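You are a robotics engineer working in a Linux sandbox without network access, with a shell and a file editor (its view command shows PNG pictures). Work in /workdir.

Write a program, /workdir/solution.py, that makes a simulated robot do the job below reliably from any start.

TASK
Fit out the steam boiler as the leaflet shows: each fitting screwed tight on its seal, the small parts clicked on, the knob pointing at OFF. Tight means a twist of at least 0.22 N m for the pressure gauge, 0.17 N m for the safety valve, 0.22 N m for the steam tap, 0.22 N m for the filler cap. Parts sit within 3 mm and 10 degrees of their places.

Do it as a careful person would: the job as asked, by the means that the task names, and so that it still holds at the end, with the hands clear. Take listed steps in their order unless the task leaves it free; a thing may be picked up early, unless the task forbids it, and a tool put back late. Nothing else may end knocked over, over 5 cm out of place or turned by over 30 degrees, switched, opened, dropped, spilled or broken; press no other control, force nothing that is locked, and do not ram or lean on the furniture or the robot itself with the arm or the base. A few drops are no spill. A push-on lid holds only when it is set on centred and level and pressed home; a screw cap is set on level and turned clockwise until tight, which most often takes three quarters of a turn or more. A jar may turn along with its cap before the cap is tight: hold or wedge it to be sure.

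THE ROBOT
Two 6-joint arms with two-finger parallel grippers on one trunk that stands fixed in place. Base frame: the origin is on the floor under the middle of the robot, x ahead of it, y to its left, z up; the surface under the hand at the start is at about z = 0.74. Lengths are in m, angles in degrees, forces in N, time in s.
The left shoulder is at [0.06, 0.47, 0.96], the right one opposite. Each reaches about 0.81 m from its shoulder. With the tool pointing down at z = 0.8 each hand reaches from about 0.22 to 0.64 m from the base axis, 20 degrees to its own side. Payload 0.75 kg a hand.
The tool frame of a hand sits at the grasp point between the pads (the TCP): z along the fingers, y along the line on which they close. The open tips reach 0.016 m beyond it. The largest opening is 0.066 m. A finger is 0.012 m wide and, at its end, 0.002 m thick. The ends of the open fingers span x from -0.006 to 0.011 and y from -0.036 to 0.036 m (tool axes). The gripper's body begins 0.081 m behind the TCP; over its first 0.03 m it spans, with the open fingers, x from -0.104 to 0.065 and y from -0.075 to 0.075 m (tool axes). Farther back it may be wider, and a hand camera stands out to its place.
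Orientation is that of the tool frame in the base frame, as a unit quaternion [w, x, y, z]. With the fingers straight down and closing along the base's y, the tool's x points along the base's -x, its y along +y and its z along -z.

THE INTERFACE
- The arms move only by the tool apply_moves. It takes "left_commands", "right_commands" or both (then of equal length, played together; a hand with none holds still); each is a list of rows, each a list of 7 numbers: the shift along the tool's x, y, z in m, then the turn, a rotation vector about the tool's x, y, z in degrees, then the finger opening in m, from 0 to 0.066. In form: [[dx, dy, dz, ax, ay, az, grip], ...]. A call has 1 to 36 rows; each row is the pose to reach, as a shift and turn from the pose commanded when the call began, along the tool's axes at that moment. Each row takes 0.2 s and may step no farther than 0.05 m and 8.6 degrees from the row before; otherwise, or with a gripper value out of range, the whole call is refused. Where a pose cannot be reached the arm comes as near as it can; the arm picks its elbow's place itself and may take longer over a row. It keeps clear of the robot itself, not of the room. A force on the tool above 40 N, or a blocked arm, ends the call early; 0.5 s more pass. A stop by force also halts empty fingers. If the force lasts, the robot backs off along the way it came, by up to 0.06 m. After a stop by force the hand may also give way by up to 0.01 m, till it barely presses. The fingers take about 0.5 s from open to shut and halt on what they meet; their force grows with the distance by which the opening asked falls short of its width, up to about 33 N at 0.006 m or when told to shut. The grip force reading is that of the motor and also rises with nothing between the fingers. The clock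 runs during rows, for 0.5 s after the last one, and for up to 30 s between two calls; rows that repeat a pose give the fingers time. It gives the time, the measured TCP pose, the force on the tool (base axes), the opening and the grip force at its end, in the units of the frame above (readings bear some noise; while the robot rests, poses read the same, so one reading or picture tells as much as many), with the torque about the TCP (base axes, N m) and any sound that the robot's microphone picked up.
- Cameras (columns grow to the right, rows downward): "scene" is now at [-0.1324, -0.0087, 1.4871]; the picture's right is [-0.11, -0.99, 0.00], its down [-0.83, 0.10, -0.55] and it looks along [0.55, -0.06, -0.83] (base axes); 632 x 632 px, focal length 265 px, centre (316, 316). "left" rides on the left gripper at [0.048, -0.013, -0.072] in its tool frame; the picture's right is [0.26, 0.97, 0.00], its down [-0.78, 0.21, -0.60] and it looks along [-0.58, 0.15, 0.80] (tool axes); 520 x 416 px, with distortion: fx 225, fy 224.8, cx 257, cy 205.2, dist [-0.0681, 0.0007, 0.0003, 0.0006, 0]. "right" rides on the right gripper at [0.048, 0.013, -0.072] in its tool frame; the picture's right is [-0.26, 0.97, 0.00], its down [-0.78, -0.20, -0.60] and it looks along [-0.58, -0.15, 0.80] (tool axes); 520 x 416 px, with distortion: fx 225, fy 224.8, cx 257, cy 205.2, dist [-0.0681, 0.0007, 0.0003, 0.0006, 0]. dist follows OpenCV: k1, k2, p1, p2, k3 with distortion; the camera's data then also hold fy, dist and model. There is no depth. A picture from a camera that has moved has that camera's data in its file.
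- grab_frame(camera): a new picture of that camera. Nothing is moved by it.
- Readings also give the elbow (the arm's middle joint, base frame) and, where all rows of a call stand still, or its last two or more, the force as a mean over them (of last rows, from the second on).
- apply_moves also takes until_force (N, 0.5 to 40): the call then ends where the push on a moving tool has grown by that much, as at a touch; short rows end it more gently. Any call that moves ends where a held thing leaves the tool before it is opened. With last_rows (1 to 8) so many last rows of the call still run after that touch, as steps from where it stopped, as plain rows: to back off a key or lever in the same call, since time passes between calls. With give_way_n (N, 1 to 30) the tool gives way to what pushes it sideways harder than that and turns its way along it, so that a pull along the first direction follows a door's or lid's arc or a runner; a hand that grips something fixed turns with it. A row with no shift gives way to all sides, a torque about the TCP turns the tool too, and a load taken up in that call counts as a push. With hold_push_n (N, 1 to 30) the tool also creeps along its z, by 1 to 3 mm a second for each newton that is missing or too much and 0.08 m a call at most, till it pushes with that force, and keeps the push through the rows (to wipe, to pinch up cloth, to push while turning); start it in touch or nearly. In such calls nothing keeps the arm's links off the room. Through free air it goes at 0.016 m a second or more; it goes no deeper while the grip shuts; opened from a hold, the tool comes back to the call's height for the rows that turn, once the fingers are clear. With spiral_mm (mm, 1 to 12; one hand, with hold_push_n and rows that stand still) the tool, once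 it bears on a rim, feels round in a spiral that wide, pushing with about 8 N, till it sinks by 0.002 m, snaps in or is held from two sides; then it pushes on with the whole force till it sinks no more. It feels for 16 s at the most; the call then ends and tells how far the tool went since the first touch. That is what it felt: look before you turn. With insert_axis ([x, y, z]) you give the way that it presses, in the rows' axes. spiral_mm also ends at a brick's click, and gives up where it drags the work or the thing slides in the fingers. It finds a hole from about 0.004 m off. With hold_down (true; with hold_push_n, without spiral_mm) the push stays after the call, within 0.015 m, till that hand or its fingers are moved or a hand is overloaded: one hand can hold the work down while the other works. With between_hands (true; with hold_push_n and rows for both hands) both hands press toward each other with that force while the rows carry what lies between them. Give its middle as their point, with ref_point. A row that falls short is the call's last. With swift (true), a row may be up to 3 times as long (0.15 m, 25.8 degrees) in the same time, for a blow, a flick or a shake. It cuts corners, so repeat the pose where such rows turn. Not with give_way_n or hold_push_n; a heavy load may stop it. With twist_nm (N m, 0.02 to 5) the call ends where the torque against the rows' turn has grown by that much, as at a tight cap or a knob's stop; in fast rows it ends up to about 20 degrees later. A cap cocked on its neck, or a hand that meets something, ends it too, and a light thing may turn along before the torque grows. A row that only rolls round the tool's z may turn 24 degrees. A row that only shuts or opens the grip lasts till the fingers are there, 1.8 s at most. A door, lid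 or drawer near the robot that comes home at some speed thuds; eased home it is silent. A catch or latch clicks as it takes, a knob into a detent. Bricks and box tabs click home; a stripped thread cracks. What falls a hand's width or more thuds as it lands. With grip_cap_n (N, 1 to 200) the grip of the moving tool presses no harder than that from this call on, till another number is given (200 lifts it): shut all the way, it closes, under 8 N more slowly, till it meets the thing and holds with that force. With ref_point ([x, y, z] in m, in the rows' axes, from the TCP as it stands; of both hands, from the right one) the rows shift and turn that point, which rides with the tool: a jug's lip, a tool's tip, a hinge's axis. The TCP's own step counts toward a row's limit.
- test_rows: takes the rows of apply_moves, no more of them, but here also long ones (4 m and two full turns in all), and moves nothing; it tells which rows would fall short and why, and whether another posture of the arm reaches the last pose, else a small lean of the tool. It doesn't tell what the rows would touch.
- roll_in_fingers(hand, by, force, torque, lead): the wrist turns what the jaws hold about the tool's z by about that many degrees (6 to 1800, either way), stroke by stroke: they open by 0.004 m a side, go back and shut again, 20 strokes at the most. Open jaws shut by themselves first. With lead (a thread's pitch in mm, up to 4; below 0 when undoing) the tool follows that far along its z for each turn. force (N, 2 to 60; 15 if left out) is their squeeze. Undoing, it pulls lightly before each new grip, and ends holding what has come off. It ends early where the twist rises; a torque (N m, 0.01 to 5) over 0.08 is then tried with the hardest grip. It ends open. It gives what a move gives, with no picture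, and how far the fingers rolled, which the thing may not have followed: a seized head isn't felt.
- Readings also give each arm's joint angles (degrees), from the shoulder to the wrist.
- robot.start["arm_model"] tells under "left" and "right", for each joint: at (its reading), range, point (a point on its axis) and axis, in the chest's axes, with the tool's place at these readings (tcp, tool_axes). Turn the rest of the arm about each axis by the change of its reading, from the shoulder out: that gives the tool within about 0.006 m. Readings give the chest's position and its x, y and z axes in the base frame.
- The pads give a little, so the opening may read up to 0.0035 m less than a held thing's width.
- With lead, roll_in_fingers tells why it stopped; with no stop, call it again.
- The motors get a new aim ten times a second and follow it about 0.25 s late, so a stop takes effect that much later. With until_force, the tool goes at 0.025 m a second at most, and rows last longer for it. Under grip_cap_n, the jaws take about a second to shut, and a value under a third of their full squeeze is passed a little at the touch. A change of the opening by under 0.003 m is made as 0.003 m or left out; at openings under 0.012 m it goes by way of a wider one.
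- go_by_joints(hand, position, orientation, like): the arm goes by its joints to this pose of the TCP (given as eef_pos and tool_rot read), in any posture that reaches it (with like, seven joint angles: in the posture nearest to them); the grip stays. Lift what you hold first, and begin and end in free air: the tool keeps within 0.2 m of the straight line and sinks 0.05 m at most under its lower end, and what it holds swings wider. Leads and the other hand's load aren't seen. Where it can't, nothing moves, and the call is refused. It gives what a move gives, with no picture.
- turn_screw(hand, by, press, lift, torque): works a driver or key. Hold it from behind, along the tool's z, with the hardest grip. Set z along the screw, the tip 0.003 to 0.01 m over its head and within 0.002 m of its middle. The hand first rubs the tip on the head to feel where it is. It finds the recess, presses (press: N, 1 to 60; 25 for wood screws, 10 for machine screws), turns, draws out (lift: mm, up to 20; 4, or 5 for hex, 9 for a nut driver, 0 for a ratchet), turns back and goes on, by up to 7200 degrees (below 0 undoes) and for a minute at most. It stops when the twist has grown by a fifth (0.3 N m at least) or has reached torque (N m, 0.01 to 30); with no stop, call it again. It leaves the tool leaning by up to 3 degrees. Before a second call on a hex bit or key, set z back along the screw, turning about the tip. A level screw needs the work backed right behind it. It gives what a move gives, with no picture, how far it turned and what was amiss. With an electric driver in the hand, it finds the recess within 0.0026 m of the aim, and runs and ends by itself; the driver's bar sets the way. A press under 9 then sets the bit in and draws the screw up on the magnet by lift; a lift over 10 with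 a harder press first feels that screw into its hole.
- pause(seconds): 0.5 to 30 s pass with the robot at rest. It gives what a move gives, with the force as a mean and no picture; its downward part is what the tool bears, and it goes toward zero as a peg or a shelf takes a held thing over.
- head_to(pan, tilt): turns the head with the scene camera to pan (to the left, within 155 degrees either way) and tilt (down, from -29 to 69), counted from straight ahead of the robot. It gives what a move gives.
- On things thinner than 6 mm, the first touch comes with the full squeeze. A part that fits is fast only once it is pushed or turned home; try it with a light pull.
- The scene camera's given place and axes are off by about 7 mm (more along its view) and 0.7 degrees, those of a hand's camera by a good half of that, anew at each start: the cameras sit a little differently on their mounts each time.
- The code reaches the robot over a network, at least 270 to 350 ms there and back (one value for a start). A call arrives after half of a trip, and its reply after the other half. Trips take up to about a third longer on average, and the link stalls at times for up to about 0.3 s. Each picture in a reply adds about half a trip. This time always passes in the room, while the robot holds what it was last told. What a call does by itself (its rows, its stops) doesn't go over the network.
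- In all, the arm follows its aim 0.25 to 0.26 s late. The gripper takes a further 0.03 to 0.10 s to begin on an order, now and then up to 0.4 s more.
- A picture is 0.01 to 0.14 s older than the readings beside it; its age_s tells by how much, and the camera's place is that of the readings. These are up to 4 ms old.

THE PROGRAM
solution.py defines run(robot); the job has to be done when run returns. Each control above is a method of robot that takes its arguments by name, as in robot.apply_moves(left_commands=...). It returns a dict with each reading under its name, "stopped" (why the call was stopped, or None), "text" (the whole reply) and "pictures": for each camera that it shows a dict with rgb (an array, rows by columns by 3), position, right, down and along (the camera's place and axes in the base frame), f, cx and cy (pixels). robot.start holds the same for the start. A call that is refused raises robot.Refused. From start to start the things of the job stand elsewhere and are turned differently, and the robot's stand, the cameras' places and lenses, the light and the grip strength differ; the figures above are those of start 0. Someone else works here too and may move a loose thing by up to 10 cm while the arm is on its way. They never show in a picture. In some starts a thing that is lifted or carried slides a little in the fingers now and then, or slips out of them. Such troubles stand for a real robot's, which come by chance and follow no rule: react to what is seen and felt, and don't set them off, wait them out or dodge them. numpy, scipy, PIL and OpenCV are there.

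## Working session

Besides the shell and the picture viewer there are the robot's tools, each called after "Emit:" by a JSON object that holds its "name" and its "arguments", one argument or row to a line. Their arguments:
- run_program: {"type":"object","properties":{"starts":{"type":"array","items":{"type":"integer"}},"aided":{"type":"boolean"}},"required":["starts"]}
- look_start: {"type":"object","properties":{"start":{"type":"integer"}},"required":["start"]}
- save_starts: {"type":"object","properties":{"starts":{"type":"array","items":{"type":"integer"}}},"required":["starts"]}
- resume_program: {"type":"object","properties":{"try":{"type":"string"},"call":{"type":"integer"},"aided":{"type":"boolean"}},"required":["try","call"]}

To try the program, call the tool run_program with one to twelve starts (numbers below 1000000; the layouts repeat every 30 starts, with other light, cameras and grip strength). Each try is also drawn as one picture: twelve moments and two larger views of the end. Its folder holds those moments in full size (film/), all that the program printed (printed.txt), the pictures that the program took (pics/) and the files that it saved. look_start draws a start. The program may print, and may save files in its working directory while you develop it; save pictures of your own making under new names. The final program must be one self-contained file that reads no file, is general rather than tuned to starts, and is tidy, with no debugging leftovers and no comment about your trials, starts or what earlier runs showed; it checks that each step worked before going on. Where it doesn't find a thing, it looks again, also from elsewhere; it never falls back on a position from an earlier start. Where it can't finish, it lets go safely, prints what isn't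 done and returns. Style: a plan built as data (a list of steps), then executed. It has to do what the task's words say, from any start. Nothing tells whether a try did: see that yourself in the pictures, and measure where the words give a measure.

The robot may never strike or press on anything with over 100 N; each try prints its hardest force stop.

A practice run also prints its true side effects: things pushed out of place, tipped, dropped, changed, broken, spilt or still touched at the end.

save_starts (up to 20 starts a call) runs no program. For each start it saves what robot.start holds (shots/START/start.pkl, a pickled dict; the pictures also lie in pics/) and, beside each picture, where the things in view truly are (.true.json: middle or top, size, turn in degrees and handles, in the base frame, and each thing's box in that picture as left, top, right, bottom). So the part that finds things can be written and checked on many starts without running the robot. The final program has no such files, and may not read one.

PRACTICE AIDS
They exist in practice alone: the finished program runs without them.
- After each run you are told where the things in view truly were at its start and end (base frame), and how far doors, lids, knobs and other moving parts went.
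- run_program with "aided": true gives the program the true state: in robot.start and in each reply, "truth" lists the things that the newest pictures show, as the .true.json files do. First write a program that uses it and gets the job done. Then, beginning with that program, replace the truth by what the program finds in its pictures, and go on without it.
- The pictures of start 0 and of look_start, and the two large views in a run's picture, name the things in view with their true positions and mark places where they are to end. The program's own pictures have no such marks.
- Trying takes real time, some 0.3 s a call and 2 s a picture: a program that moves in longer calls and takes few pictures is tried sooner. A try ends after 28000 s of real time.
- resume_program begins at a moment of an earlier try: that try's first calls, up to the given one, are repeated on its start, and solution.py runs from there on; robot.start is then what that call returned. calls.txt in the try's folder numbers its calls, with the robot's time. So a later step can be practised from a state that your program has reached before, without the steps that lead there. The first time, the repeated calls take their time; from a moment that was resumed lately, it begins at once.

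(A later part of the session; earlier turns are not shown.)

```bash
cd /workdir && cat src/e_vision.py src/f_things.py
```

```text
# ---------------------------------------------------------------------------- fitting shapes to pictures

TONES = np.array([(1 / 3, 1 / 3, 1 / 3), (1, -1, 0), (0.5, 0.5, -1)])


def material_maps(rgb):
    """For each material, how much each pixel looks like it, from 0 to 255."""
    r, g, b = cv2.split(cv2.GaussianBlur(rgb.astype(np.float32) / 255, (0, 0), 0.7))
    high, low = np.maximum(np.maximum(r, g), b), np.minimum(np.minimum(r, g), b)
    scale = high + 0.06
    red = ramp((r - g - np.maximum(g - b, 0)) / scale, 0.18, 0.36)
    yellow = (g - b) / (g + 0.03)
    gleam = ramp(g / scale, 0.82, 0.88) * ramp(yellow, 0.08, 0.18) * ramp(r, 0.8, 0.95)
    brass = np.maximum(ramp(yellow, 0.41, 0.55) * (r > 0.9 * g) * (r < 2.2 * g), gleam)
    colourless = ramp((high - low + 0.5 * (r - b)) / scale, 0.42, 0.24)
    brown = ramp((r - b) / scale, 0.15, 0.3) * (1 - red) * (1 - brass) * (r > g)
    level = np.quantile(r[brown > 0.9], 0.5) if (brown > 0.9).any() else 0.5
    level = np.clip(level, 0.38, 0.62)
    grey = colourless * ramp(high, 0.13, 0.24)
    dark = np.maximum(ramp(high, 0.27, 0.17), ramp(high / cv2.blur(scale, (15, 15)), 0.72, 0.52))
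    black = np.maximum(colourless * ramp(high, 0.75, 0.45), 0.8 * dark * (1 - brass) * (1 - red))
    maps = {RED: red, GREEN: ramp((g - np.maximum(r, b)) / scale, 0.05, 0.22), BLUE: ramp((b - r) / scale, 0.25, 0.45),
            BRASS: brass, STEEL: grey, GREY: grey, BLACK: black,
            WHITE: colourless * ramp(low, 0.5, 0.72), PALE: colourless * ramp(low / level, 0.7, 0.95),
            WOOD: brown * ramp(r / level, 1.25, 1.5), VAGUE: 0 * r, HOLE: 0 * r, NOTHING: brown * (1 - black)}
    return np.array([(maps[material] * 255).astype(np.uint8) for material in range(NOTHING + 1)])


class View:
    """One picture and the lens that took it."""

    def __init__(self, picture):
        self.rgb = np.ascontiguousarray(picture['rgb'], np.uint8)
        self.size = np.array(self.rgb.shape[1::-1])
        self.focal = np.array([picture['f'], picture.get('fy', picture['f'])])
        self.middle = np.array([picture['cx'], picture['cy']])
        self.distortion = picture.get('dist', np.zeros(5))
        self.maps = material_maps(self.rgb)

    def project(self, points):
        x, y = np.moveaxis(points[..., :2] / np.maximum(points[..., 2:], 1e-3), -1, 0)
        k1, k2, p1, p2 = self.distortion[:4]
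        square = np.minimum(x * x + y * y, 3.6)
        radial = 1 + square * (k1 + k2 * square)
        return np.stack([x * radial + 2 * p1 * x * y + p2 * (square + 2 * x * x),
                         y * radial + 2 * p2 * x * y + p1 * (square + 2 * y * y)], -1) * self.focal + self.middle

    def rays(self, pixels):
        rays = np.c_[(pixels - self.middle) / self.focal, np.ones(len(pixels))]
        for _ in range(8):
            rays[:, :2] += (pixels - self.project(rays)) / self.focal
        return unit(rays)

    def contains(self, pixels, border=4):
        return ((pixels > border) & (pixels < self.size - 1 - border)).all(-1)

    def cells(self, pixels, cell=1):
        """Row and column indices of the cells that hold these pixels."""
        index = ((np.clip(pixels, 0, self.size - 1) + 0.5) / cell).astype(int)
        return index[..., 1], index[..., 0]

    def likeness(self, materials, pixels):
        return self.maps[(materials, *self.cells(pixels))] / 255


class Backdrop:
    """What the known bodies hide in a view, and which colours they account for."""
    CELL = 4

    def __init__(self, view, bodies):
        columns, rows = -(-view.size // self.CELL)
        pixels = (np.mgrid[:rows, :columns][::-1].reshape(2, -1).T + 0.5) * self.CELL - 0.5
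        distance, material = (a.reshape(rows, columns) for a in cast(bodies, view.rays(pixels)))
        self.view, self.distance = view, distance
        colourless = (STEEL, GREY, BLACK, WHITE, PALE)
        self.fresh = np.array([cv2.erode((~np.isin(material, colourless if kind in colourless else kind))
                                         .astype(np.uint8), np.ones((3, 3))) for kind in range(NOTHING + 1)])

    def evidence(self, points, materials):
        """For points in the camera's frame: whether each would show, and whether its material shows there."""
        pixels = self.view.project(points)
        cells = self.view.cells(pixels, self.CELL)
        shows = self.view.contains(pixels) & (self.distance[cells] > norm(points, axis=-1) * 0.95 - 0.004)
        return shows * self.fresh[(materials, *cells)], self.view.likeness(materials, pixels)

    def overlap(self, shape, poses):
        """How well the shape, at each pose, covers pixels of its own colours: 1 at best, 0 where unseen."""
        points, normals, materials = shape.skin
        points = apply(poses, points)
        facing = np.maximum(-(normals @ np.swapaxes(poses[:, :3, :3], 1, 2) * unit(points)).sum(-1), 0)
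        shows, likeness = self.evidence(points, materials)
        return (facing * shows * (likeness - 0.35) / 0.65).sum(1) / (facing.sum(1) + 1e-9)


def search(score, covariance, seeds=None, rounds=8):
    """The parameters that score best near any of the seeds, bred from the best so far in ever smaller steps."""
    rng = np.random.default_rng(0)
    root = np.linalg.cholesky(covariance)
    seeds = np.zeros((1, len(root))) if seeds is None else seeds
    kept = np.c_[np.zeros(seeds.shape), seeds, score(seeds)]
    for i in range(rounds):
        young = np.resize(kept, (max(160, 3 * len(kept)), kept.shape[1]))
        z, seed = np.split(young[:, :-1], 2, axis=1)
        z += rng.normal(size=z.shape) * (rng.random(z.shape) < 0.6) * 1.2 * 0.7 ** i
        young[:, -1] = score(seed + z @ root.T) - 0.006 * (z ** 2).sum(1)
        kept = np.vstack([kept, young])
        kept = kept[np.argsort(-kept[:, -1])[:max(4, 32 >> i // 2)]]
    z, seed = np.split(kept[0, :-1], 2)
    return seed + root @ z, kept[0, -1]


class Outline:
    """The open outline of a shape in a view, and the picture's edges that lie nearest to it."""

    def __init__(self, view, shape, T, others, reach):
        eye = -T[:3, 3] @ T[:3, :3]
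        edges = [solid.outline(eye) for solid in shape.solids]
        inner = np.repeat([solid.material for solid in shape.solids], [len(edge[0]) for edge in edges])
        start, end, outward = (np.vstack(column) for column in zip(*edges))
        start, end, outward = apply(T, start), apply(T, end), outward @ T[:3, :3].T
        lengths = norm(np.cross(unit(start), unit(end)), axis=1) * view.focal[0]
        marks = np.arange(1.0, lengths.sum(), max(2.5, lengths.sum() / 700))
        i = np.searchsorted(np.cumsum(lengths), marks)
        points = end[i] + ((np.cumsum(lengths)[i] - marks) / lengths[i])[:, None] * (start - end)[i]
        framed = view.contains(view.project(points)) & (points[:, 2] > 0.55 * norm(points[:, :2], axis=1))
        points, i = points[framed], i[framed]
        side = unit(np.cross(points, (end - start)[i]))
        side *= np.sign((side * outward[i]).sum(1) + 1e-12)[:, None] / view.focal[0]
        rays = np.vstack([unit(unit(points) + k * side) for k in (-1.5, 0.3, 1.5)])
        distance, material = (a.reshape(3, -1) for a in cast([(shape, T)] + others, rays))
        depth = norm(points, axis=1)
        alone = (material[1] == material[2]) | (material[1] == VAGUE)
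        open_ = (material[0] == inner[i]) & (material[2] != inner[i]) & alone \
            & (distance[1] > depth - 0.0015) & (distance[2] > depth - 0.006)
        self.points, self.count = points[open_], open_.sum()
        if self.count:
            self.match(view, unit(end - start)[i][open_], side[open_], inner[i][open_], material[2][open_], reach)

    def match(self, view, tangent, side, inner, outer, reach):
        pixels = view.project(self.points)
        along = unit(view.project(self.points + 1e-4 * tangent) - pixels)
        across = along[:, ::-1] * [1, -1]
        across *= np.sign(((view.project(self.points + 0.02 * side) - pixels) * across).sum(1))[:, None]
        steps = np.arange(-reach - 2, reach + 2.01, 0.5)
        line = pixels[:, None] + steps[:, None] * across[:, None]
        tones = sum(cv2.remap(view.rgb, (line + k * along[:, None]).astype(np.float32), None, cv2.INTER_CUBIC,
                              borderMode=cv2.BORDER_REPLICATE) / 765 for k in (-0.8, 0, 0.8)) @ TONES.T
        slope = norm(tones[:, 2:] - tones[:, :-2], axis=2)
        before, here, after = slope[:, 2:-4], slope[:, 3:-3], slope[:, 4:-2]
        fall = [maps[:, :-8] - maps[:, 8:] for maps in (view.likeness(m[:, None], line) for m in (inner, outer))]
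        contrast = np.clip(np.maximum(fall[0], 0.5 * (fall[0] - fall[1])), 0, 1)
        merit = here / (here + 0.08) * (0.4 + 0.6 * contrast) * np.exp(-0.5 * (steps[4:-4] / (0.8 * reach)) ** 2)
        merit *= (here >= before) & (here > after)
        best = np.arange(self.count), merit.argmax(1)
        a, b, c = before[best], here[best], after[best]
        self.offset = steps[4:-4][best[1]] + 0.25 * np.clip((a - c) / (a - 2 * b + c - 1e-9), -2, 2)
        self.weight = (merit[best] > 0) * b ** 2 / (b ** 2 + 0.04 ** 2) * (0.4 + 0.6 * contrast[best])
        moves = [np.broadcast_to(axis, self.points.shape) for axis in np.eye(3)]
        moves += [np.radians(np.cross(axis, self.points)) for axis in np.eye(3)]
        self.rates = np.stack([((view.project(self.points + 1e-6 * move) - pixels) * across).sum(1) * 1e6
                               for move in moves], 1)

    @property
    def support(self):
        """How many points of the outline lie on an edge of the right colours."""
        return (self.weight * np.exp(-(self.offset / 1.2) ** 2)).sum() if self.count else 0.0


VIEW_DOUBT = np.diag([0.15 * MM] * 3 + [0.07] * 3) ** 2


def fit(targets, covariance, x=None, reaches=(6, 5, 4, 3, 2, 2)):
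    """Moves parameters till outlines lie on edges. A target is (view, shape, place, other bodies), where
    place(x) is the shape's pose in that view. Returns the parameters, their covariance and the outlines."""
    prior = np.linalg.inv(covariance)
    x = np.zeros(len(prior)) if x is None else x
    probe = np.sqrt(np.diag(covariance)) * 1e-3
    for reach in reaches:
        outlines, terms = [], []
        for view, shape, place, others in targets:
            poses = place(np.vstack([x, x + np.diag(probe)]))
            outlines.append(Outline(view, shape, poses[0], others, reach))
            if outlines[-1].count > 5:
                moves = poses[1:] @ inverse(poses[0])
                terms.append((outlines[-1], np.c_[moves[:, :3, 3], turn_of(moves[:, :3, :3])].T / probe))
        twists = [np.zeros(6) for _ in terms]
        for width in (0.8, 0.5, 0.35, 0.3):
            information, pull, sums = prior.copy(), -prior @ x, []
            for (outline, chain), twist in zip(terms, twists):
                weight = outline.weight / (1 + ((outline.rates @ twist - outline.offset) / (width * reach)) ** 2) ** 2
                H, g = outline.rates.T @ (weight[:, None] * outline.rates), outline.rates.T @ (weight * outline.offset)
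                soften = np.linalg.inv(np.eye(6) + H @ VIEW_DOUBT)
                sums.append((soften @ H, soften @ g))
                information += chain.T @ sums[-1][0] @ chain
                pull += chain.T @ sums[-1][1]
            step = np.linalg.solve(information, pull)
            twists = [chain @ step + VIEW_DOUBT @ (g - H @ chain @ step) for (_, chain), (H, g) in zip(terms, sums)]
        x = x + step
    return x, np.linalg.inv(information), outlines


def agreement(outlines):
    """The share of the outlines that the pictures bear out."""
    return sum(outline.support for outline in outlines) / (sum(outline.count for outline in outlines) + 10)


def vary(T, centre, x):
    """T turned about its own z by x[6], then nudged by x[:6] about a centre given in its own frame."""
    return nudge(T, x[..., :6], apply(T, centre)) @ rot('z', x[..., 6])


# ---------------------------------------------------------------------------- the things of the job
# Sizes are in mm. A part's frame lies at its lower end, z along its axis; the boiler's on its top face.

BOILER_HEIGHT = 0.100
STUDS = {'GAUGE': (100, 13.6, 4.8, 2.2), 'SAFETY': (0, 15.15, 6.45, 3.75), 'STEAM': (-100, 16.85, 8.2, 5.4)}
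SITES = {'WATER': (-36, 100), 'OUTLET': (-36, -105), 'red post': (-10, 30), 'green post': (-56, 30),
         'knob pin': (-39, -35), **{name: (56, stud[0]) for name, stud in STUDS.items()}}


def boiler_marks():
    solids = []
    for y, hexagon, radius, bore in STUDS.values():
        solids += [drum(BRASS, hexagon, 0, 4.6, at=(56, y), sides=6), drum(BRASS, radius, 4.6, 22.8, 0.65, at=(56, y)),
                   drum(HOLE, bore, 22.8, 22.85, at=(56, y), sides=14)]
    for site, colour, disc, radius in (('red post', RED, 11.9, 4.7), ('green post', GREEN, 13.4, 6.3)):
        solids += [drum(colour, disc, 0, 0.3, at=SITES[site]), drum(WHITE, radius, 0.3, 8.6, 0.65, at=SITES[site])]
    water, outlet = {'at': SITES['WATER'], 'sides': 32}, {'at': SITES['OUTLET']}
    return solids + [drum(BRASS, 25.9, 0, 4.6, **water), drum(BRASS, 19.25, 4.6, 30.8, 0.65, **water),
                     drum(BLACK, 14.15, 30.8, 30.85, **water), drum(STEEL, 2.85, 0, 11.8, 0.65, at=SITES['knob pin']),
                     drum(STEEL, 10.9, 0, 20, **outlet), drum(HOLE, 5.05, 20, 20.05, **outlet)]


BOILER_BOX = loft(GREY, ((-88, 98), (-145.6, 145.6), -86), ((-88, 98), (-145.6, 145.6), -3.4),
                  ((-84.6, 94.6), (-142.2, 142.2), 0))
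BOILER_CASE = Shape(BOILER_BOX)
BOILER_MARKS = Shape(*boiler_marks())
BOILER = Shape(BOILER_BOX, *BOILER_MARKS.solids)
BOILER_FOOT = Shape(block(BLACK, (-91, 101), (-149, 149), (-100, -74)), block(GREY, (-7, 17), (-172, 172), (-100, -94)))
BOILER_BULKS = [slab((-90, 100), (-148, 148), (-100, 0)), slab((-7, 17), (-172, 172), (-100, -93)),
                post(26, 0, 4.6, SITES['WATER']), post(19.3, 0, 31, SITES['WATER']), post(11, 0, 20, SITES['OUTLET']),
                post(4.7, 0, 8.6, SITES['red post']), post(6.3, 0, 8.6, SITES['green post']),
                post(2.9, 0, 12, SITES['knob pin'])]
for y_, hexagon_, radius_, _ in STUDS.values():
    BOILER_BULKS += [post(hexagon_, 0, 4.6, (56, y_)), post(radius_, 0, 23, (56, y_))]

LEAFLET = Shape(block(WHITE, (0, 3), (-210, 210), (0, 306)).moved(rot('y', 30)))
LEAFLET_BULK = slab((-4, 40), (-220, 220), (0, 315)).moved(rot('y', 30))
TABLE_TOP = slab((-212, 400), (-650, 650), (-200, 100))
OFF_TABLE = Shape(block(GREY, (-3000, -212), (-3000, 3000), (-110, -100)),
                  *(block(GREY, (-212, 3000), (650 * s, 3000 * s), (-110, -100)) for s in (1, -1)))
ROOM_BULKS = [slab((-300, 190), (-900, 900), (700, 850))] + [post(100, 740, 1020, (60, y)) for y in (-470, 470)]

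FINGER = [Shape(loft(BLACK, ((-26.4, 23.35), (7.13 * s, 32.9 * s), -55), ((-0.65, 9.17), (0, 1.93 * s), 16)))
          for s in (1, -1)]
KNUCKLE = [Shape(drum(BLACK, 13, 7.5 * s, 31 * s, sides=16, frame=shift(0.0166, 0, -0.0511) @ rot('x', -90)),
                 block(BLACK, (-25, 28), (7.5 * s, 32 * s), (-85, -55))) for s in (1, -1)]


AZIMUTHS = np.arange(0, 360, 15)
LEANS = np.arange(-135, 136, 7.5)
HALF_TIP = 4.9


class Hold:
    """A way to put the fingertips on a thing: how low on its axis they come (how high, from its lower end), how
    wide it is between them, how far past the axis they reach, the step between the azimuths at which they fit,
    and how far beside the axis they meet. With no depth, their lowest corners stand on the thing. A loose hold
    shuts only to that width."""

    def __init__(self, low, width, depth=5.5, step=15, aside=0, most_lean=135, loose=False, high=99):
        self.low, self.width, self.aside, self.loose = low * MM, width * MM, aside * MM, loose
        self.middle = np.array([0, 0, max(low + 4, 2)]) * MM
        sine, cosine = np.sin(np.radians(LEANS)), np.cos(np.radians(LEANS))
        dip = depth * np.abs(cosine) + HALF_TIP * np.abs(sine) * (depth > 0)
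        self.points = TIP + np.c_[HALF_TIP * np.sign(LEANS) * (depth == 0), 0 * sine, 0 * sine - depth] * MM
        heights = np.where(np.abs(LEANS) > 90, np.minimum(low + dip, high - dip), low + dip)
        self.tools = shift(z=heights[:, None] * MM) @ rot('z', AZIMUTHS) @ shift(y=aside * MM) \
            @ (rot('y', 180 - LEANS) @ shift(*-self.points.T))[:, None]
        self.fits = (np.abs(LEANS[:, None]) <= most_lean) & (AZIMUTHS % step == 0)
        self.any_spin = step == 15

    def opening(self, play):
        return min(WIDE, self.width + 2 * play)


class Thing:
    """Something on the table: how it looks, the room it takes, and how a hand may take it."""

    def __init__(self, name, colour, solids, bulks, tilts=(0,), period=0, holds=(), squeeze=30):
        self.name, self.colour, self.shape, self.bulks, self.holds = name, colour, Shape(*solids), bulks, holds
        self.tilts = tilts            # of its axis, in the poses in which it can rest; the usual one first
        self.period = period          # its look repeats after this turn about its axis; 0 if it is round
        self.squeeze = squeeze        # N, with which it is carried
        self.whole = self.shape       # what it looks like with all that it carries at the start
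        self.middle = UP * self.shape.skin[0][self.shape.skin[2] == colour, 2].mean()
        self.height = self.shape.corners[:, 2].max()
        self.haunts = []              # poses in which it is looked for first
        self.T, self.fitted, self.jammed, self.clicked = None, False, False, False
        self.misses, self.turned, self.tried = 0, 0, []
        if name not in PEG_SEATS:
            for hold in holds:
                gaps = clearance(shift(z=2) @ hold.tools, hand_balls(hold.opening(0.002)),
                                 [bulk.moved(shift(z=2)) for bulk in bulks])
                hold.fits &= gaps.reshape(hold.fits.shape) > 0

    @property
    def centre(self):
        return apply(self.T, self.middle)

    def resting(self, tilt, x, y, floor):
        """Its pose when it rests at that tilt with its middle over x, y."""
        T = max(rot('y', tilt) @ rot('z', np.arange(0, 360, 30)) @ pose(-self.middle), key=self.lowest)
        return shift(x, y, floor - self.lowest(T)) @ T

    def lowest(self, T):
        return apply(T, self.shape.corners)[:, 2].min()


def seal(name, colour, inner, outer, cradle=None):
    """A small ring is pinched lightly. A big one is cradled off its peg, and else taken by its wall."""
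    chord = np.sqrt(inner ** 2 - HALF_TIP ** 2)
    holds = [Hold(0.2, 2 * outer - 2.2, most_lean=55, loose=True)] if cradle is None else \
        [Hold(-10.5, cradle, 12, most_lean=30, loose=True),
         Hold(0.6, outer - chord, aside=(outer + chord) / 2, most_lean=55)]
    return Thing(name, colour, ring(colour, inner, outer, 4), [post(outer, 0, 4)], holds=holds, squeeze=20)


def lens(name, colour, radius):
    return Thing(name, colour, [drum(colour, radius, 0, 17, 0.8)], [post(radius, 0, 17)], (0, 90, 180),
                 holds=[Hold(6, 2 * radius, high=15)])


SEAL_PEGS = {'black seal': ((-35, -35), 18.2), 'green seal': ((35, -35), 7.7), 'blue seal': ((35, 40), 4.0),
             'red seal': ((-35, 40), 5.7)}
PEG_SEATS = {name: shift(x * MM, y * MM, 0.022) for name, ((x, y), _) in SEAL_PEGS.items()}
FITTING_PEGS = [((40, 38), 18), ((-39, 39), 7.5), ((-39, -45), 4.5), ((40, -45), 6)]
SPOUT = shift(z=0.03) @ rot('y', 90)


def make_things():
    """Everything that lies about, in the order in which it is best looked for."""
    board = block(WOOD, (-80, 80), (-80, 80), (0, 10))
    pegs = [solid for at, radius in SEAL_PEGS.values()
            for solid in (drum(WOOD, radius + 3.7, 10, 22, at=at), drum(WOOD, radius, 22, 27.6, at=at))]
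    lobes = [drum(RED, 6.4, 0, 16, at=rot('z', a)[:2, 0] * 13.6, sides=14) for a in range(0, 360, 60)]
    things = [
        Thing('seal board', WOOD, [board] + pegs, [slab((-80, 80), (-80, 80), (0, 10))]
              + [bulk for at, radius in SEAL_PEGS.values()
                 for bulk in (post(radius + 3.7, 10, 22, at), post(radius, 22, 27.6, at))], period=360),
        Thing('fitting board', WOOD, [board] + [drum(VAGUE, radius, 10, 20, at=at) for at, radius in FITTING_PEGS],
              [slab((-80, 80), (-80, 80), (0, 10))] + [post(radius, 10, 20, at) for at, radius in FITTING_PEGS],
              period=360),
        Thing('stopper stand', WOOD, [drum(WOOD, 22, 0, 20), drum(HOLE, 5, 20, 20.05)], [post(22, 0, 20)]),
        seal('black seal', BLACK, 19.8, 25.8, 49.3), seal('green seal', GREEN, 9.05, 15.05, 27.3),
        seal('red seal', RED, 7.25, 13.35), seal('blue seal', BLUE, 5.55, 11.75),
        Thing('filler cap', BLACK, [drum(BLACK, 24.6, 0, 46, 0.8, sides=32)], [post(25, 0, 46)], (0, 90, 180),
              holds=[Hold(30, 49.6, 7, high=34)]),
        Thing('pressure gauge', PALE,
              [drum(BRASS, 11.5, 0, 22, sides=6, phase=30), drum(BRASS, 8.5, 22, 27.5),
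               drum(VAGUE, 24.75, 27.5, 45, 1.6, sides=32), drum(PALE, 22.4, 45, 45.05, sides=32)],
              [post(11.5, 0, 27.5), post(24.8, 27.5, 45)], (0, 63, 90, 180), 60, [Hold(31, 49.5, high=43)]),
        Thing('strainer', STEEL,
              [drum(STEEL, 12.5, 0, 22), drum(STEEL, 18, 22, 24, sides=32), block(STEEL, (-7, 7), (-2.5, 2.5), (24, 38))],
              [post(12.5, 0, 22), post(18, 22, 24), slab((-7, 7), (-2.5, 2.5), (24, 38))], (0, 80), 180,
              [Hold(27.5, 5, 4.5, 180), Hold(6, 25)]),
        Thing('red handwheel', RED, [drum(RED, 20, 0, 16, sides=6)] + lobes, [post(19, 0, 16)], (0, 90, 180), 60,
              [Hold(4, 38, high=14)]),
        Thing('safety valve', BRASS,
              [drum(BRASS, 13, 0, 18, sides=6, phase=30), drum(BRASS, 10.45, 18, 30.1),
               lathe(BRASS, [(12.5, 30.1), (12.5, 53.8), (6.3, 57)]), drum(RED, 3, 57, 62, sides=14),
               drum(RED, 6.55, 62, 66), drum(HOLE, 6.8, -0.05, 0)],
              [post(12.7, 0, 54), post(6.6, 54, 66)], (89, 0), 60, [Hold(40, 25), Hold(31, 25)]),
        Thing('steam tap', BRASS,
              [drum(BRASS, 14.75, 0, 18, sides=6, phase=30), drum(BRASS, 12.15, 18, 45.9, 0.65),
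               drum(STEEL, 2.8, 45.9, 57.5, 0.7, sides=14), drum(HOLE, 8.4, -0.05, 0),
               lathe(BRASS, [(5.1, 10), (5.2, 20), (4, 25.8)], sides=14, frame=SPOUT)],
              [post(14.5, 0, 18), post(12.2, 18, 46), post(3, 46, 58), post(5.5, 0, 26).moved(SPOUT)], (95, 0), 360,
              [Hold(37.5, 24.3)]),
        Thing('heat knob', BLACK,
              [drum(BLACK, 16.4, 0, 20, 0.9), block(WHITE, (0.8, 15.1), (-2.15, 2.15), (20, 20.1))],
              [post(16.4, 0, 20)], (0, 90, 180), 360, [Hold(7, 32.8, high=17)]),
        Thing('blue stopper', BLUE, [lathe(STEEL, [(3.2, 0), (4.2, 1), (4.2, 16.2)]), drum(BLUE, 10, 16.2, 36, 0.7)],
              [post(4.2, 0, 16), post(10, 16, 36)], (91, 180), holds=[Hold(23, 20, high=33)]),
        lens('green lens', GREEN, 10), lens('red lens', RED, 8.5)]
    things = {thing.name: thing for thing in things}
    things['seal board'].whole = Shape(board, *pegs, *(solid.moved(seat) for name, seat in PEG_SEATS.items()
                                                       for solid in things[name].shape.solids))
    return things
```

```bash
cd /workdir && cat src/g_world.py src/h_moves.py
```

```text
# ---------------------------------------------------------------------------- what is known of the scene

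# The unknowns of the calibration, with their usual sizes: for each arm its joint offsets, its camera's
# mount and its footing; then the height and tilt of the robot's stand, and the boiler's shift and turn.
ARM_DOUBT = [1.0, 0.6, 0.6, 3.0, 2.0, 3.5] + [3.5 * MM] * 3 + [0.35] * 3 + [1.5 * MM] * 3 + [0.15] * 2
DOUBT = np.diag(ARM_DOUBT * 2 + [2 * MM, 0.3, 0.3, 0.012, 0.012, 1.2]) ** 2
OWN = {'left': slice(0, 17), 'right': slice(17, 34)}
CELL = 0.004
FAINT, LIKELY, SURE = 0.26, 0.38, 0.72
GRID = np.stack(np.meshgrid(np.arange(0.235, 0.83, CELL), np.arange(-0.66, 0.66, CELL), indexing='ij'), -1)


def from_above(side, point, tilt=0.0, azimuth=0.0, roll=0.0):
    """A tool pose pointing down at a point, leaning outward from the shoulder or by an azimuth from that."""
    outward = heading(np.asarray(point) - SHOULDER[side])
    return shift(*np.moveaxis(point, -1, 0)) @ rot('z', outward + azimuth) @ rot('y', 180 - tilt) @ rot('z', roll)


def on_peg(thing, T):
    return thing.name in PEG_SEATS and abs(T[2, 3] - TABLE - PEG_SEATS[thing.name][2, 3]) < 0.006


class World:
    """The arms' true joint angles, the boiler's place and the things' places, all worked out from pictures."""

    def __init__(self, robot):
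        self.robot = robot
        self.arms = {}
        self.arms.update({side: Arm(robot, side, self.arms) for side in SIDES})
        self.things = make_things()
        self.views, self.rng = [], np.random.default_rng(0)
        self.errors, self.doubt = np.zeros(len(DOUBT)), DOUBT
        self.first_views = {}
        self.boiler_guess = self.leaflet = None

    # The calibration

    def mount(self, side, errors):
        return nudge(nominal_mount(side), errors[..., OWN[side]][..., 6:12])

    def stand(self, side, errors):
        zero = 0 * errors[..., :1]
        footing = nudge(np.eye(4), np.concatenate([errors[..., OWN[side]][..., 12:], zero], -1), SHOULDER[side])
        whole = np.concatenate([zero, zero, errors[..., 34:37], zero], -1)
        return nudge(np.eye(4), whole, np.array([0.45, 0, TABLE])) @ footing

    def camera(self, view, errors=None):
        errors = self.errors if errors is None else errors
        tool = forward(view.side, view.read + errors[..., OWN[view.side]][..., :6])
        return self.stand(view.side, errors) @ tool @ self.mount(view.side, errors)

    def boiler_at(self, errors):
        return shift(errors[..., 37], errors[..., 38]) @ self.boiler_guess @ rot('z', errors[..., 39])

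    @property
    def boiler(self):
        return self.boiler_at(self.errors)

    def adopt(self, errors, doubt):
        self.errors, self.doubt = errors, doubt
        for side, arm in self.arms.items():
            arm.offset, arm.mount, arm.stand = errors[OWN[side]][:6], self.mount(side, errors), self.stand(side, errors)

    def calibrate(self, targets, search_with=(), least=0.25):
        """Updates the calibration from (view, shape, place, others), if the pictures bear the fit out."""
        targets = [(view, shape, lambda x, place=place: place(self.errors + x), others)
                   for view, shape, place, others in targets]
        start, reaches = None, (3, 2, 2)
        if search_with:
            backdrops = [Backdrop(view, others) for view, _, _, others in targets]
            seeds = self.rng.multivariate_normal(0 * self.errors, 0.6 * self.doubt, 500)
            start, _ = search(lambda x: np.mean([backdrop.overlap(shape, target[2](x)) for backdrop, target, shapes
                                                 in zip(backdrops, targets, search_with) for shape in shapes], 0),
                              0.3 * self.doubt, seeds, rounds=10)
            reaches = (9, 7, 5, 4, 3, 2, 2)
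        x, doubt, outlines = fit(targets, self.doubt, start, reaches)
        trusted = bool(agreement(outlines) > least and sum(outline.support for outline in outlines) > 40)
        if trusted:
            self.adopt(self.errors + x, doubt)
        return trusted

    def finger_targets(self, view):
        return [(view, finger, lambda errors, s=s: inverse(self.mount(view.side, errors)) @ shift(y=s * view.width / 2),
                 self.hand_bodies(view)[2:]) for finger, s in zip(FINGER, (1, -1))]

    def boiler_target(self, view):
        others = [body for body in self.bodies(view) if body[0] is not BOILER]
        return view, BOILER, lambda errors: inverse(self.camera(view, errors)) @ self.boiler_at(errors), others

    def calibrate_mount(self, view):
        """Fits the camera's mount to the open fingers in its picture."""
        self.first_views[view.side] = view
        found = self.calibrate(self.finger_targets(view), [[finger] for finger in FINGER])
        clear = np.isinf(Backdrop(view, self.hand_bodies(view)).distance)
        view.past_fingers = cv2.erode(clear.astype(np.uint8), np.ones((7, 7))) > 0
        return found

    def calibrate_on_boiler(self, view, searching=False):
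        view.shows_boiler = self.calibrate([self.boiler_target(view)], [[BOILER, BOILER_MARKS]] * searching)
        return view.shows_boiler

    def calibrate_afresh(self, views):
        """Solves for the whole calibration from all these views at once."""
        targets = [self.boiler_target(view) for view in views if view.shows_boiler]
        targets += [target for view in views for target in self.finger_targets(view)]
        errors, doubt, _ = fit(targets, DOUBT, self.errors, (4, 3, 2, 2))
        self.adopt(errors, doubt)

    def find_fixtures(self, picture):
        """A first place for the boiler, and the leaflet's, from a picture of the head camera."""
        view = View(picture)
        back = inverse(pose(picture['position'], np.array([picture['right'], picture['down'], picture['along']]).T))
        backdrop = Backdrop(view, [])

        def place(x, height):
            return shift(x[..., 0], x[..., 1], height + x[..., 2]) @ rot('z', x[..., 3])

        def locate(shapes, xs, ys, height, turn_doubt):
            seeds = np.array([(x, y, 0, 0) for x in xs for y in ys])
            doubt = np.diag([0.008, 0.008, 0.005, turn_doubt]) ** 2
            x, score = search(lambda x: np.mean([backdrop.overlap(shape, back @ place(x, height))
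                                                 for shape in shapes], 0), doubt, seeds)
            x += fit([(view, shapes[0], lambda dx: back @ place(x + dx, height), [])], doubt)[0]
            return place(x * [1, 1, 0, 1], height), score

        across = np.arange(-0.2, 0.21, 0.012)
        boiler, score = locate([BOILER, BOILER_MARKS], np.arange(0.36, 0.61, 0.012), across, TABLE + BOILER_HEIGHT, 1)
        self.boiler_guess = pose(boiler[:3, 3])
        self.leaflet = locate([LEAFLET], np.arange(0.64, 0.79, 0.02), across[::2], TABLE, 4)[0]
        return score > 0.25

    # What stands where

    def placed(self, without=()):
        held = [arm.held for arm in self.arms.values()]
        return [thing for thing in self.things.values()
                if thing.T is not None and thing not in without and thing not in held]

    def bulks(self, without=()):
        bulks = ROOM_BULKS + [LEAFLET_BULK.moved(self.leaflet)] + [bulk.moved(self.boiler) for bulk in BOILER_BULKS]
        return bulks + [bulk.moved(thing.T) for thing in self.placed(without) for bulk in thing.bulks]

    def hand_bodies(self, view):
        back = inverse(self.arms[view.side].mount)
        return [(shape, back @ shift(y=s * view.width / 2)) for pair in (FINGER, KNUCKLE)
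                for shape, s in zip(pair, (1, -1))]

    def bodies(self, view, without=()):
        """All known bodies in the frame of a view's camera."""
        back = inverse(self.camera(view))
        bodies = self.hand_bodies(view) + [(BOILER, back @ self.boiler), (BOILER_FOOT, back @ self.boiler),
                                           (LEAFLET, back @ self.leaflet), (OFF_TABLE, back @ self.boiler)]
        if view.held is not None and view.held not in without:
            bodies.append((view.held.shape, inverse(self.arms[view.side].mount) @ view.in_hand))
        return bodies + [(thing.shape, back @ thing.T) for thing in self.placed(without)]

    def floor(self, xy):
        """The height of what a thing would rest on at these places."""
        supports = [bulk.moved(self.boiler) for bulk in BOILER_BULKS]
        supports += [bulk.moved(thing.T) for thing in self.placed() if thing.colour == WOOD for bulk in thing.bulks]
        height = np.full(xy.shape[:-1], TABLE)
        for bulk in supports:
            inside = bulk.distance(np.concatenate([xy, np.full(height.shape + (1,), bulk.T[2, 3])], -1)) < 0
            height = np.maximum(height, inside * (bulk.T[2, 3] + bulk.half[2]))
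        return height

    # Looking

    def view_of(self, arm, picture):
        view = View(picture)
        view.side, view.read, view.width = arm.side, arm.read, arm.width
        view.held, view.in_hand = arm.held, arm.in_hand
        self.views = self.views[-29:] + [view]
        return view

    def look(self, arm):
        return self.view_of(arm, self.robot.grab_frame(camera=arm.side)['pictures'][arm.side])

    def sharpness(self, side, camera, points, distance):
        """From 0 to 1, how well a hand's camera at that pose shows each point, past its open fingers."""
        view = self.first_views[side]
        local = apply(inverse(camera), points)
        pixels, far = view.project(local), norm(local, axis=1)
        shows = view.contains(pixels, 20) & (local[:, 2] > 0.6 * far) & view.past_fingers[view.cells(pixels, 4)]
        rays = unit(points - camera[:3, 3])
        for solid, T in ((BOILER_BOX, self.boiler), (LEAFLET.solids[0], self.leaflet)):
            shows &= solid.hit(apply(inverse(T), camera[:3, 3]), rays @ T[:3, :3]) > far
        return shows * np.minimum(1, (distance / far) ** 2) * ramp(-rays[:, 2], 0.2, 0.65)

    def coverage(self, views, points, distance):
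        return sum(self.sharpness(view.side, self.camera(view), points, distance) for view in views)

    def vantage(self, arm, points, worth, distance, bulks, unlike=()):
        """How much of what is worth seeing an empty hand's camera can show, and from which joint angles;
        postures like those of the given views count less."""
        count, uniform = 2000, self.rng.uniform
        back = uniform(0.7, 1.25, count) * distance - 0.075
        tools = from_above(arm.side, points[self.rng.choice(len(points), count, p=worth / worth.sum())],
                           uniform(0, 55, count), uniform(-130, 130, count), uniform(-180, 180, count)) \
            @ shift(uniform(-0.05, 0.4, count) * back - 0.01, 0, -back)
        q = arm.joints_for(tools)
        usable = np.flatnonzero((slack(q) > 2) & (tools[:, 1, 3] * SIGN[arm.side] > -0.15))[:250]
        if len(usable):
            usable = usable[clearance(tools[usable], hand_balls(WIDE), bulks) > 0.022][:110]
        gains = np.array([worth @ self.sharpness(arm.side, tools[i] @ arm.mount, points, distance) for i in usable])
        gains /= 1 + np.abs(q[usable] - arm.q).max(1) / 700
        for view in unlike:
            gains *= ramp(norm((q[usable] - view.read) * [2, 1.5, 1.5, 1, 1, 0.7], axis=1), 10, 130)
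        return (gains.max(), q[usable[gains.argmax()]]) if len(gains) else (0.0, None)

    # Finding things

    def refine(self, thing, T, views, doubt, shape=None, reaches=(6, 5, 4, 3, 2, 2)):
        """The pose near T at which the thing's outline lies on the pictures' edges, and how well it does."""
        shape, centre = shape or thing.shape, thing.middle
        scenes = [(view, inverse(self.camera(view)), self.bodies(view, [thing])) for view in views]
        x, _, outlines = fit([(view, shape, lambda x, back=back: back @ vary(T, centre, x), others)
                              for view, back, others in scenes], np.diag(doubt) ** 2, reaches=reaches)
        return vary(T, centre, x), outlines

    def best_spin(self, thing, T, views, shape):
        """T turned about its axis to where a spout, a mark or a corner shows."""
        spins = T @ rot('z', np.arange(0, thing.period or 1, 90 if thing.colour == WOOD else 15))
        lowest = np.array([thing.lowest(spin) for spin in spins])
        spins = spins[lowest > lowest.max() - 0.003]
        scenes = [(view, inverse(self.camera(view)), self.bodies(view, [thing])) for view in views]
        return T if len(spins) == 1 else max(spins, key=lambda spin: sum(
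            Outline(view, shape, back @ spin, others, 3).support for view, back, others in scenes))

    def uneven(self, thing, T):
        under = apply(T, thing.middle)[:2] + thing.shape.radius * np.vstack([(0, 0), rot('z', AZIMUTHS)[:, :2, 0]])
        return thing.colour != WOOD and not on_peg(thing, T) and np.ptp(self.floor(under)) > 0.003

    def rest_doubt(self, thing, T, spread, swing):
        """How far a resting thing may be from T, in the order of vary(); on level ground its tilt is known."""
        uneven, lying = self.uneven(thing, T), abs(T[2, 2]) < 0.8
        tipping = 4 if uneven else 2 if lying else 0.3
        return np.array([spread, spread, (4 if uneven else 2) * MM, tipping, tipping, swing if lying else 0.1, 10])

    def grounded(self, thing, T, rest):
        """T on the peg that it is close to, or else at the height of a resting pose if the ground is even."""
        board = self.things['seal board']
        if thing.name in PEG_SEATS and board.T is not None and norm(gap(board.T @ PEG_SEATS[thing.name], T)[:3]) < 0.012:
            return board.T @ PEG_SEATS[thing.name]
        return T if self.uneven(thing, T) else above(T, apply(rest, thing.middle)[2] - apply(T, thing.middle)[2])

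    def sightings(self, thing, backdrops):
        """The places where most views show a patch of the thing's colour."""
        height = thing.resting(thing.tilts[0], 0, 0, 0)
        height = apply(height, thing.shape.skin[0][thing.shape.skin[2] == thing.colour])[:, 2].mean()
        points = np.dstack([GRID, self.floor(GRID) + height])
        seen = weight = 0
        for backdrop in backdrops:
            local = apply(inverse(self.camera(backdrop.view)), points)
            shows, likeness = backdrop.evidence(local, thing.colour)
            shows = shows / (norm(local, axis=-1) ** 2 + 0.05) * 0.1
            seen, weight = seen + shows * likeness, weight + shows
        size = 0.4 * thing.shape.radius / CELL
        near, wide = (cv2.GaussianBlur(seen / (weight + 0.15), (0, 0), size * k) for k in (1, 2.5))
        response = near - 0.7 * wide
        peaks = (response == cv2.dilate(response, np.ones((2 * int(2 * size) + 3,) * 2))) & (response > 0.06)
        return GRID[peaks][np.argsort(-response[peaks])[:4]]

    def try_at(self, thing, T, backdrops):
        """The merit of the best pose for the thing resting about as at T, and that pose."""
        shape, tilt = thing.whole, angle_between(T[:3, 2], UP)
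        probes = apply(T, shape.centre) + 0.6 * shape.radius * np.vstack([np.eye(3), -np.eye(3)[:2]])
        shown = [self.coverage([backdrop.view], probes, 0.1).mean() for backdrop in backdrops]
        backdrops = [backdrops[i] for i in np.argsort(shown)[::-1][:3] if shown[i] > 0.15 * max(shown)]
        if not backdrops:
            return 0.0, None
        views, lying = [backdrop.view for backdrop in backdrops], 20 < tilt < 160
        backs = [inverse(self.camera(view)) for view in views]

        def overlap(poses):
            return np.mean([backdrop.overlap(shape, back @ poses) for backdrop, back in zip(backdrops, backs)], 0)

        yaws, spins = range(0, 360 if lying else 1, 20), range(0, thing.period or 1, 90 if lying else 15)
        seeds = np.array([(0, 0, 0, 0, 0, yaw, spin) for yaw in yaws for spin in spins], float)
        doubt = self.rest_doubt(thing, T, 0.002 + 0.12 * shape.radius, 12)
        x, score = search(lambda x: overlap(vary(T, thing.middle, x)), np.diag(doubt) ** 2, seeds)
        best = (0.0, None)
        for flip in (0, 180)[:1 + lying]:
            if score > 0.1 and best[0] < SURE:
                found, _ = self.refine(thing, vary(T, thing.middle, x + flip * np.eye(7)[5]), views, doubt, shape, (6, 4))
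                found = self.best_spin(thing, found, views, shape)
                found, outlines = self.refine(thing, found, views, doubt, shape, (4, 3, 2))
                merit = agreement(outlines) + 0.3 * overlap(found[None])[0] - 0.05 * (abs(tilt - thing.tilts[0]) > 20)
                best = max(best, (merit, self.grounded(thing, found, T)), key=lambda claim: claim[0])
        return best

    def claim(self, thing, backdrops):
        """The merit of the thing's likeliest pose in these views, and that pose."""
        places, board = self.sightings(thing, backdrops), self.things['seal board']
        starts = thing.haunts + [thing.resting(tilt, *xy, self.floor(xy)) for tilt in thing.tilts for xy in places]
        if thing.name in PEG_SEATS and board.T is not None:
            starts.insert(0, board.T @ PEG_SEATS[thing.name])
        best = (0.0, None)
        for T in starts:
            if best[0] < SURE:
                best = max(best, self.try_at(thing, T, backdrops), key=lambda found: found[0])
        return best

    def identify(self, views):
        """Places the things that are not yet placed: the wooden ones in turn, then whichever shows best."""
        missing = [thing for thing in self.things.values() if thing.T is None]
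        for group in [[t] for t in missing if t.colour == WOOD] + [[t for t in missing if t.colour != WOOD]]:
            claims = {}
            while group:
                if len(claims) < len(group):
                    backdrops = [Backdrop(view, self.bodies(view)) for view in views]
                    claims.update({thing: self.claim(thing, backdrops) for thing in group if thing not in claims})
                winner = max(group, key=lambda thing: claims[thing][0])
                if claims[winner][0] < LIKELY:
                    break
                winner.T = claims.pop(winner)[1]
                group.remove(winner)
                claims = {thing: (merit, T) for thing, (merit, T) in claims.items() if T is None or norm(
                    apply(T, thing.middle) - winner.centre) > 0.7 * (thing.shape.radius + winner.shape.radius)}

    def review(self, views):
        """Places anew whatever these views show not to be where it was, and what is missing."""
        gone = {}
        for thing in self.placed():
            if not thing.fitted and self.coverage(views, thing.centre[None], 0.2)[0] > 0.9:
                backdrops = [Backdrop(view, self.bodies(view, [thing])) for view in views]
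                if self.try_at(thing, thing.T, backdrops)[0] < LIKELY:
                    gone[thing], thing.T = thing.T, None
        self.identify(views)
        for thing, T in gone.items():
            thing.T = T if thing.T is None else thing.T


# ---------------------------------------------------------------------------- getting about and looking round

TABLE_CLUTTER = slab((230, 900), (-700, 700), (740, 815))
BOILER_CLUTTER = slab((-90, 100), (-148, 148), (0, 45))
SURVEY_POINTS = GRID[::7, ::7].reshape(-1, 2)


class Mover(World):
    """Moves one arm at a time, while the other waits aside."""

    def rest_posture(self, side):
        return solve(side, from_above(side, [0.30, 0.42 * SIGN[side], 1.06]))

    def balls(self, arm):
        balls = hand_balls(max(arm.grip, arm.width))
        if arm.held is None:
            return balls
        points = np.vstack([bulk.moved(arm.in_hand).surface() for bulk in arm.held.bulks])
        return np.vstack([balls, np.c_[points, np.full(len(points), 0.002)]])

    def go(self, arm, q, bulks=None):
        """Takes an arm to these joint angles by a free way."""
        for other in self.arms.values():
            if other is not arm and np.abs(other.q - self.rest_posture(other.side))[:3].max() > 12:
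                self.travel(other, self.rest_posture(other.side), bulks)
        self.travel(arm, q, bulks)

    def travel(self, arm, q, bulks):
        bulks = self.bulks() if bulks is None else bulks
        if not arm.in_step:
            arm.jump(arm.q)
        for margin in (0.028, 0.015, 0.006):
            path = route(arm, arm.q, q, self.balls(arm), bulks, margin)
            if path is not None:
                break
        else:
            raise Trouble(f'no free way for the {arm.side} arm')
        arm.insist(arm.follow(path[1:], pace=0.9 if margin > 0.02 and not arm.cradling else 0.5))

    def sweep(self, arm, points, worth, views, distance, most, bulks):
        """Takes pictures of those points that the views so far show least, while that pays."""
        arm.grip = WIDE
        for _ in range(most if worth.any() else 0):
            wanted = worth * 0.3 ** self.coverage(views, points, distance)
            gain, q = self.vantage(arm, points, wanted, distance, bulks)
            if gain < 0.02 * worth.sum():
                return
            self.go(arm, q, bulks)
            views.append(self.look(arm))
            self.calibrate_on_boiler(views[-1])

    def field(self, side):
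        """Points just over the table and the boiler, and how far each is this arm's to look at."""
        points = np.c_[SURVEY_POINTS, self.floor(SURVEY_POINTS) + 0.015]
        open_ = (norm(points - SHOULDER[side], axis=1) < 0.8) & (LEAFLET_BULK.moved(self.leaflet).distance(points) > 0.02)
        return points, open_ * ramp(points[:, 1] * SIGN[side], -0.08, 0.02) * ramp(np.abs(points[:, 1]), 0.7, 0.55)

    def survey(self):
        """Calibrates both arms on the boiler and finds what lies on the table."""
        views = [self.view_of(arm, self.robot.start['pictures'][side]) for side, arm in self.arms.items()]
        for view in views:
            self.calibrate_mount(view)
        for side, arm in self.arms.items():
            arm.jump(self.rest_posture(side))
        if not self.find_fixtures(self.robot.grab_frame(camera='scene')['pictures']['scene']):
            raise Trouble('the boiler is not in sight')
        for view in views:
            self.calibrate_on_boiler(view, searching=True)
        for side, arm in self.arms.items():
            own = [view for view in views if view.side == side and view.shows_boiler]
            for distance in (0.3, 0.24, 0.22, 0.2, 0.2, 0.24, 0.24):
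                if len(own) < 5:
                    marks, bulks = apply(self.boiler, BOILER_MARKS.centres), self.bulks() + [TABLE_CLUTTER]
                    self.go(arm, self.vantage(arm, marks + 0.005 * UP, np.ones(len(marks)), distance, bulks, own)[1], bulks)
                    views.append(self.look(arm))
                    own += [views[-1]] * self.calibrate_on_boiler(views[-1], searching=len(own) < 4)
            if len(own) < 4:
                raise Trouble(f'the {side} camera cannot make out the boiler')
            points, worth = self.field(side)
            self.sweep(arm, points, worth * (points[:, 2] < 0.8), views, 0.3, 7, bulks)
        self.calibrate_afresh(views)
        self.identify(views)
        for arm in list(self.arms.values())[::-1] * 2:
            if any(thing.T is None for thing in self.things.values()):
                points, worth = self.field(arm.side)
                self.sweep(arm, points, worth * (points[:, 2] < 0.8), views, 0.2, 4, self.bulks() + [TABLE_CLUTTER])
                self.identify(views)

    def find(self, thing, places):
        """Looks for a thing in new pictures: round the places where it may be, then farther and farther off."""
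        bulks, views = self.bulks() + [TABLE_CLUTTER, BOILER_CLUTTER.moved(self.boiler)], []
        thing.T = None
        arms = sorted(self.arms.values(), key=lambda arm: norm(places[-1] - SHOULDER[arm.side]))
        for radius, distance, most in ((0.06, 0.19, 3), (0.15, 0.22, 3), (0.3, 0.26, 4), (2, 0.26, 7), (2, 0.2, 8)):
            for arm in arms:
                points, worth = self.field(arm.side)
                off, count = norm(points[:, None, :2] - np.array(places)[:, :2], axis=2).min(1), len(views)
                self.sweep(arm, points, worth * (off < radius), views, distance, most, bulks)
                if len(views) > count:
                    self.review(views)
                if thing.T is not None:
                    return True
        return False
```

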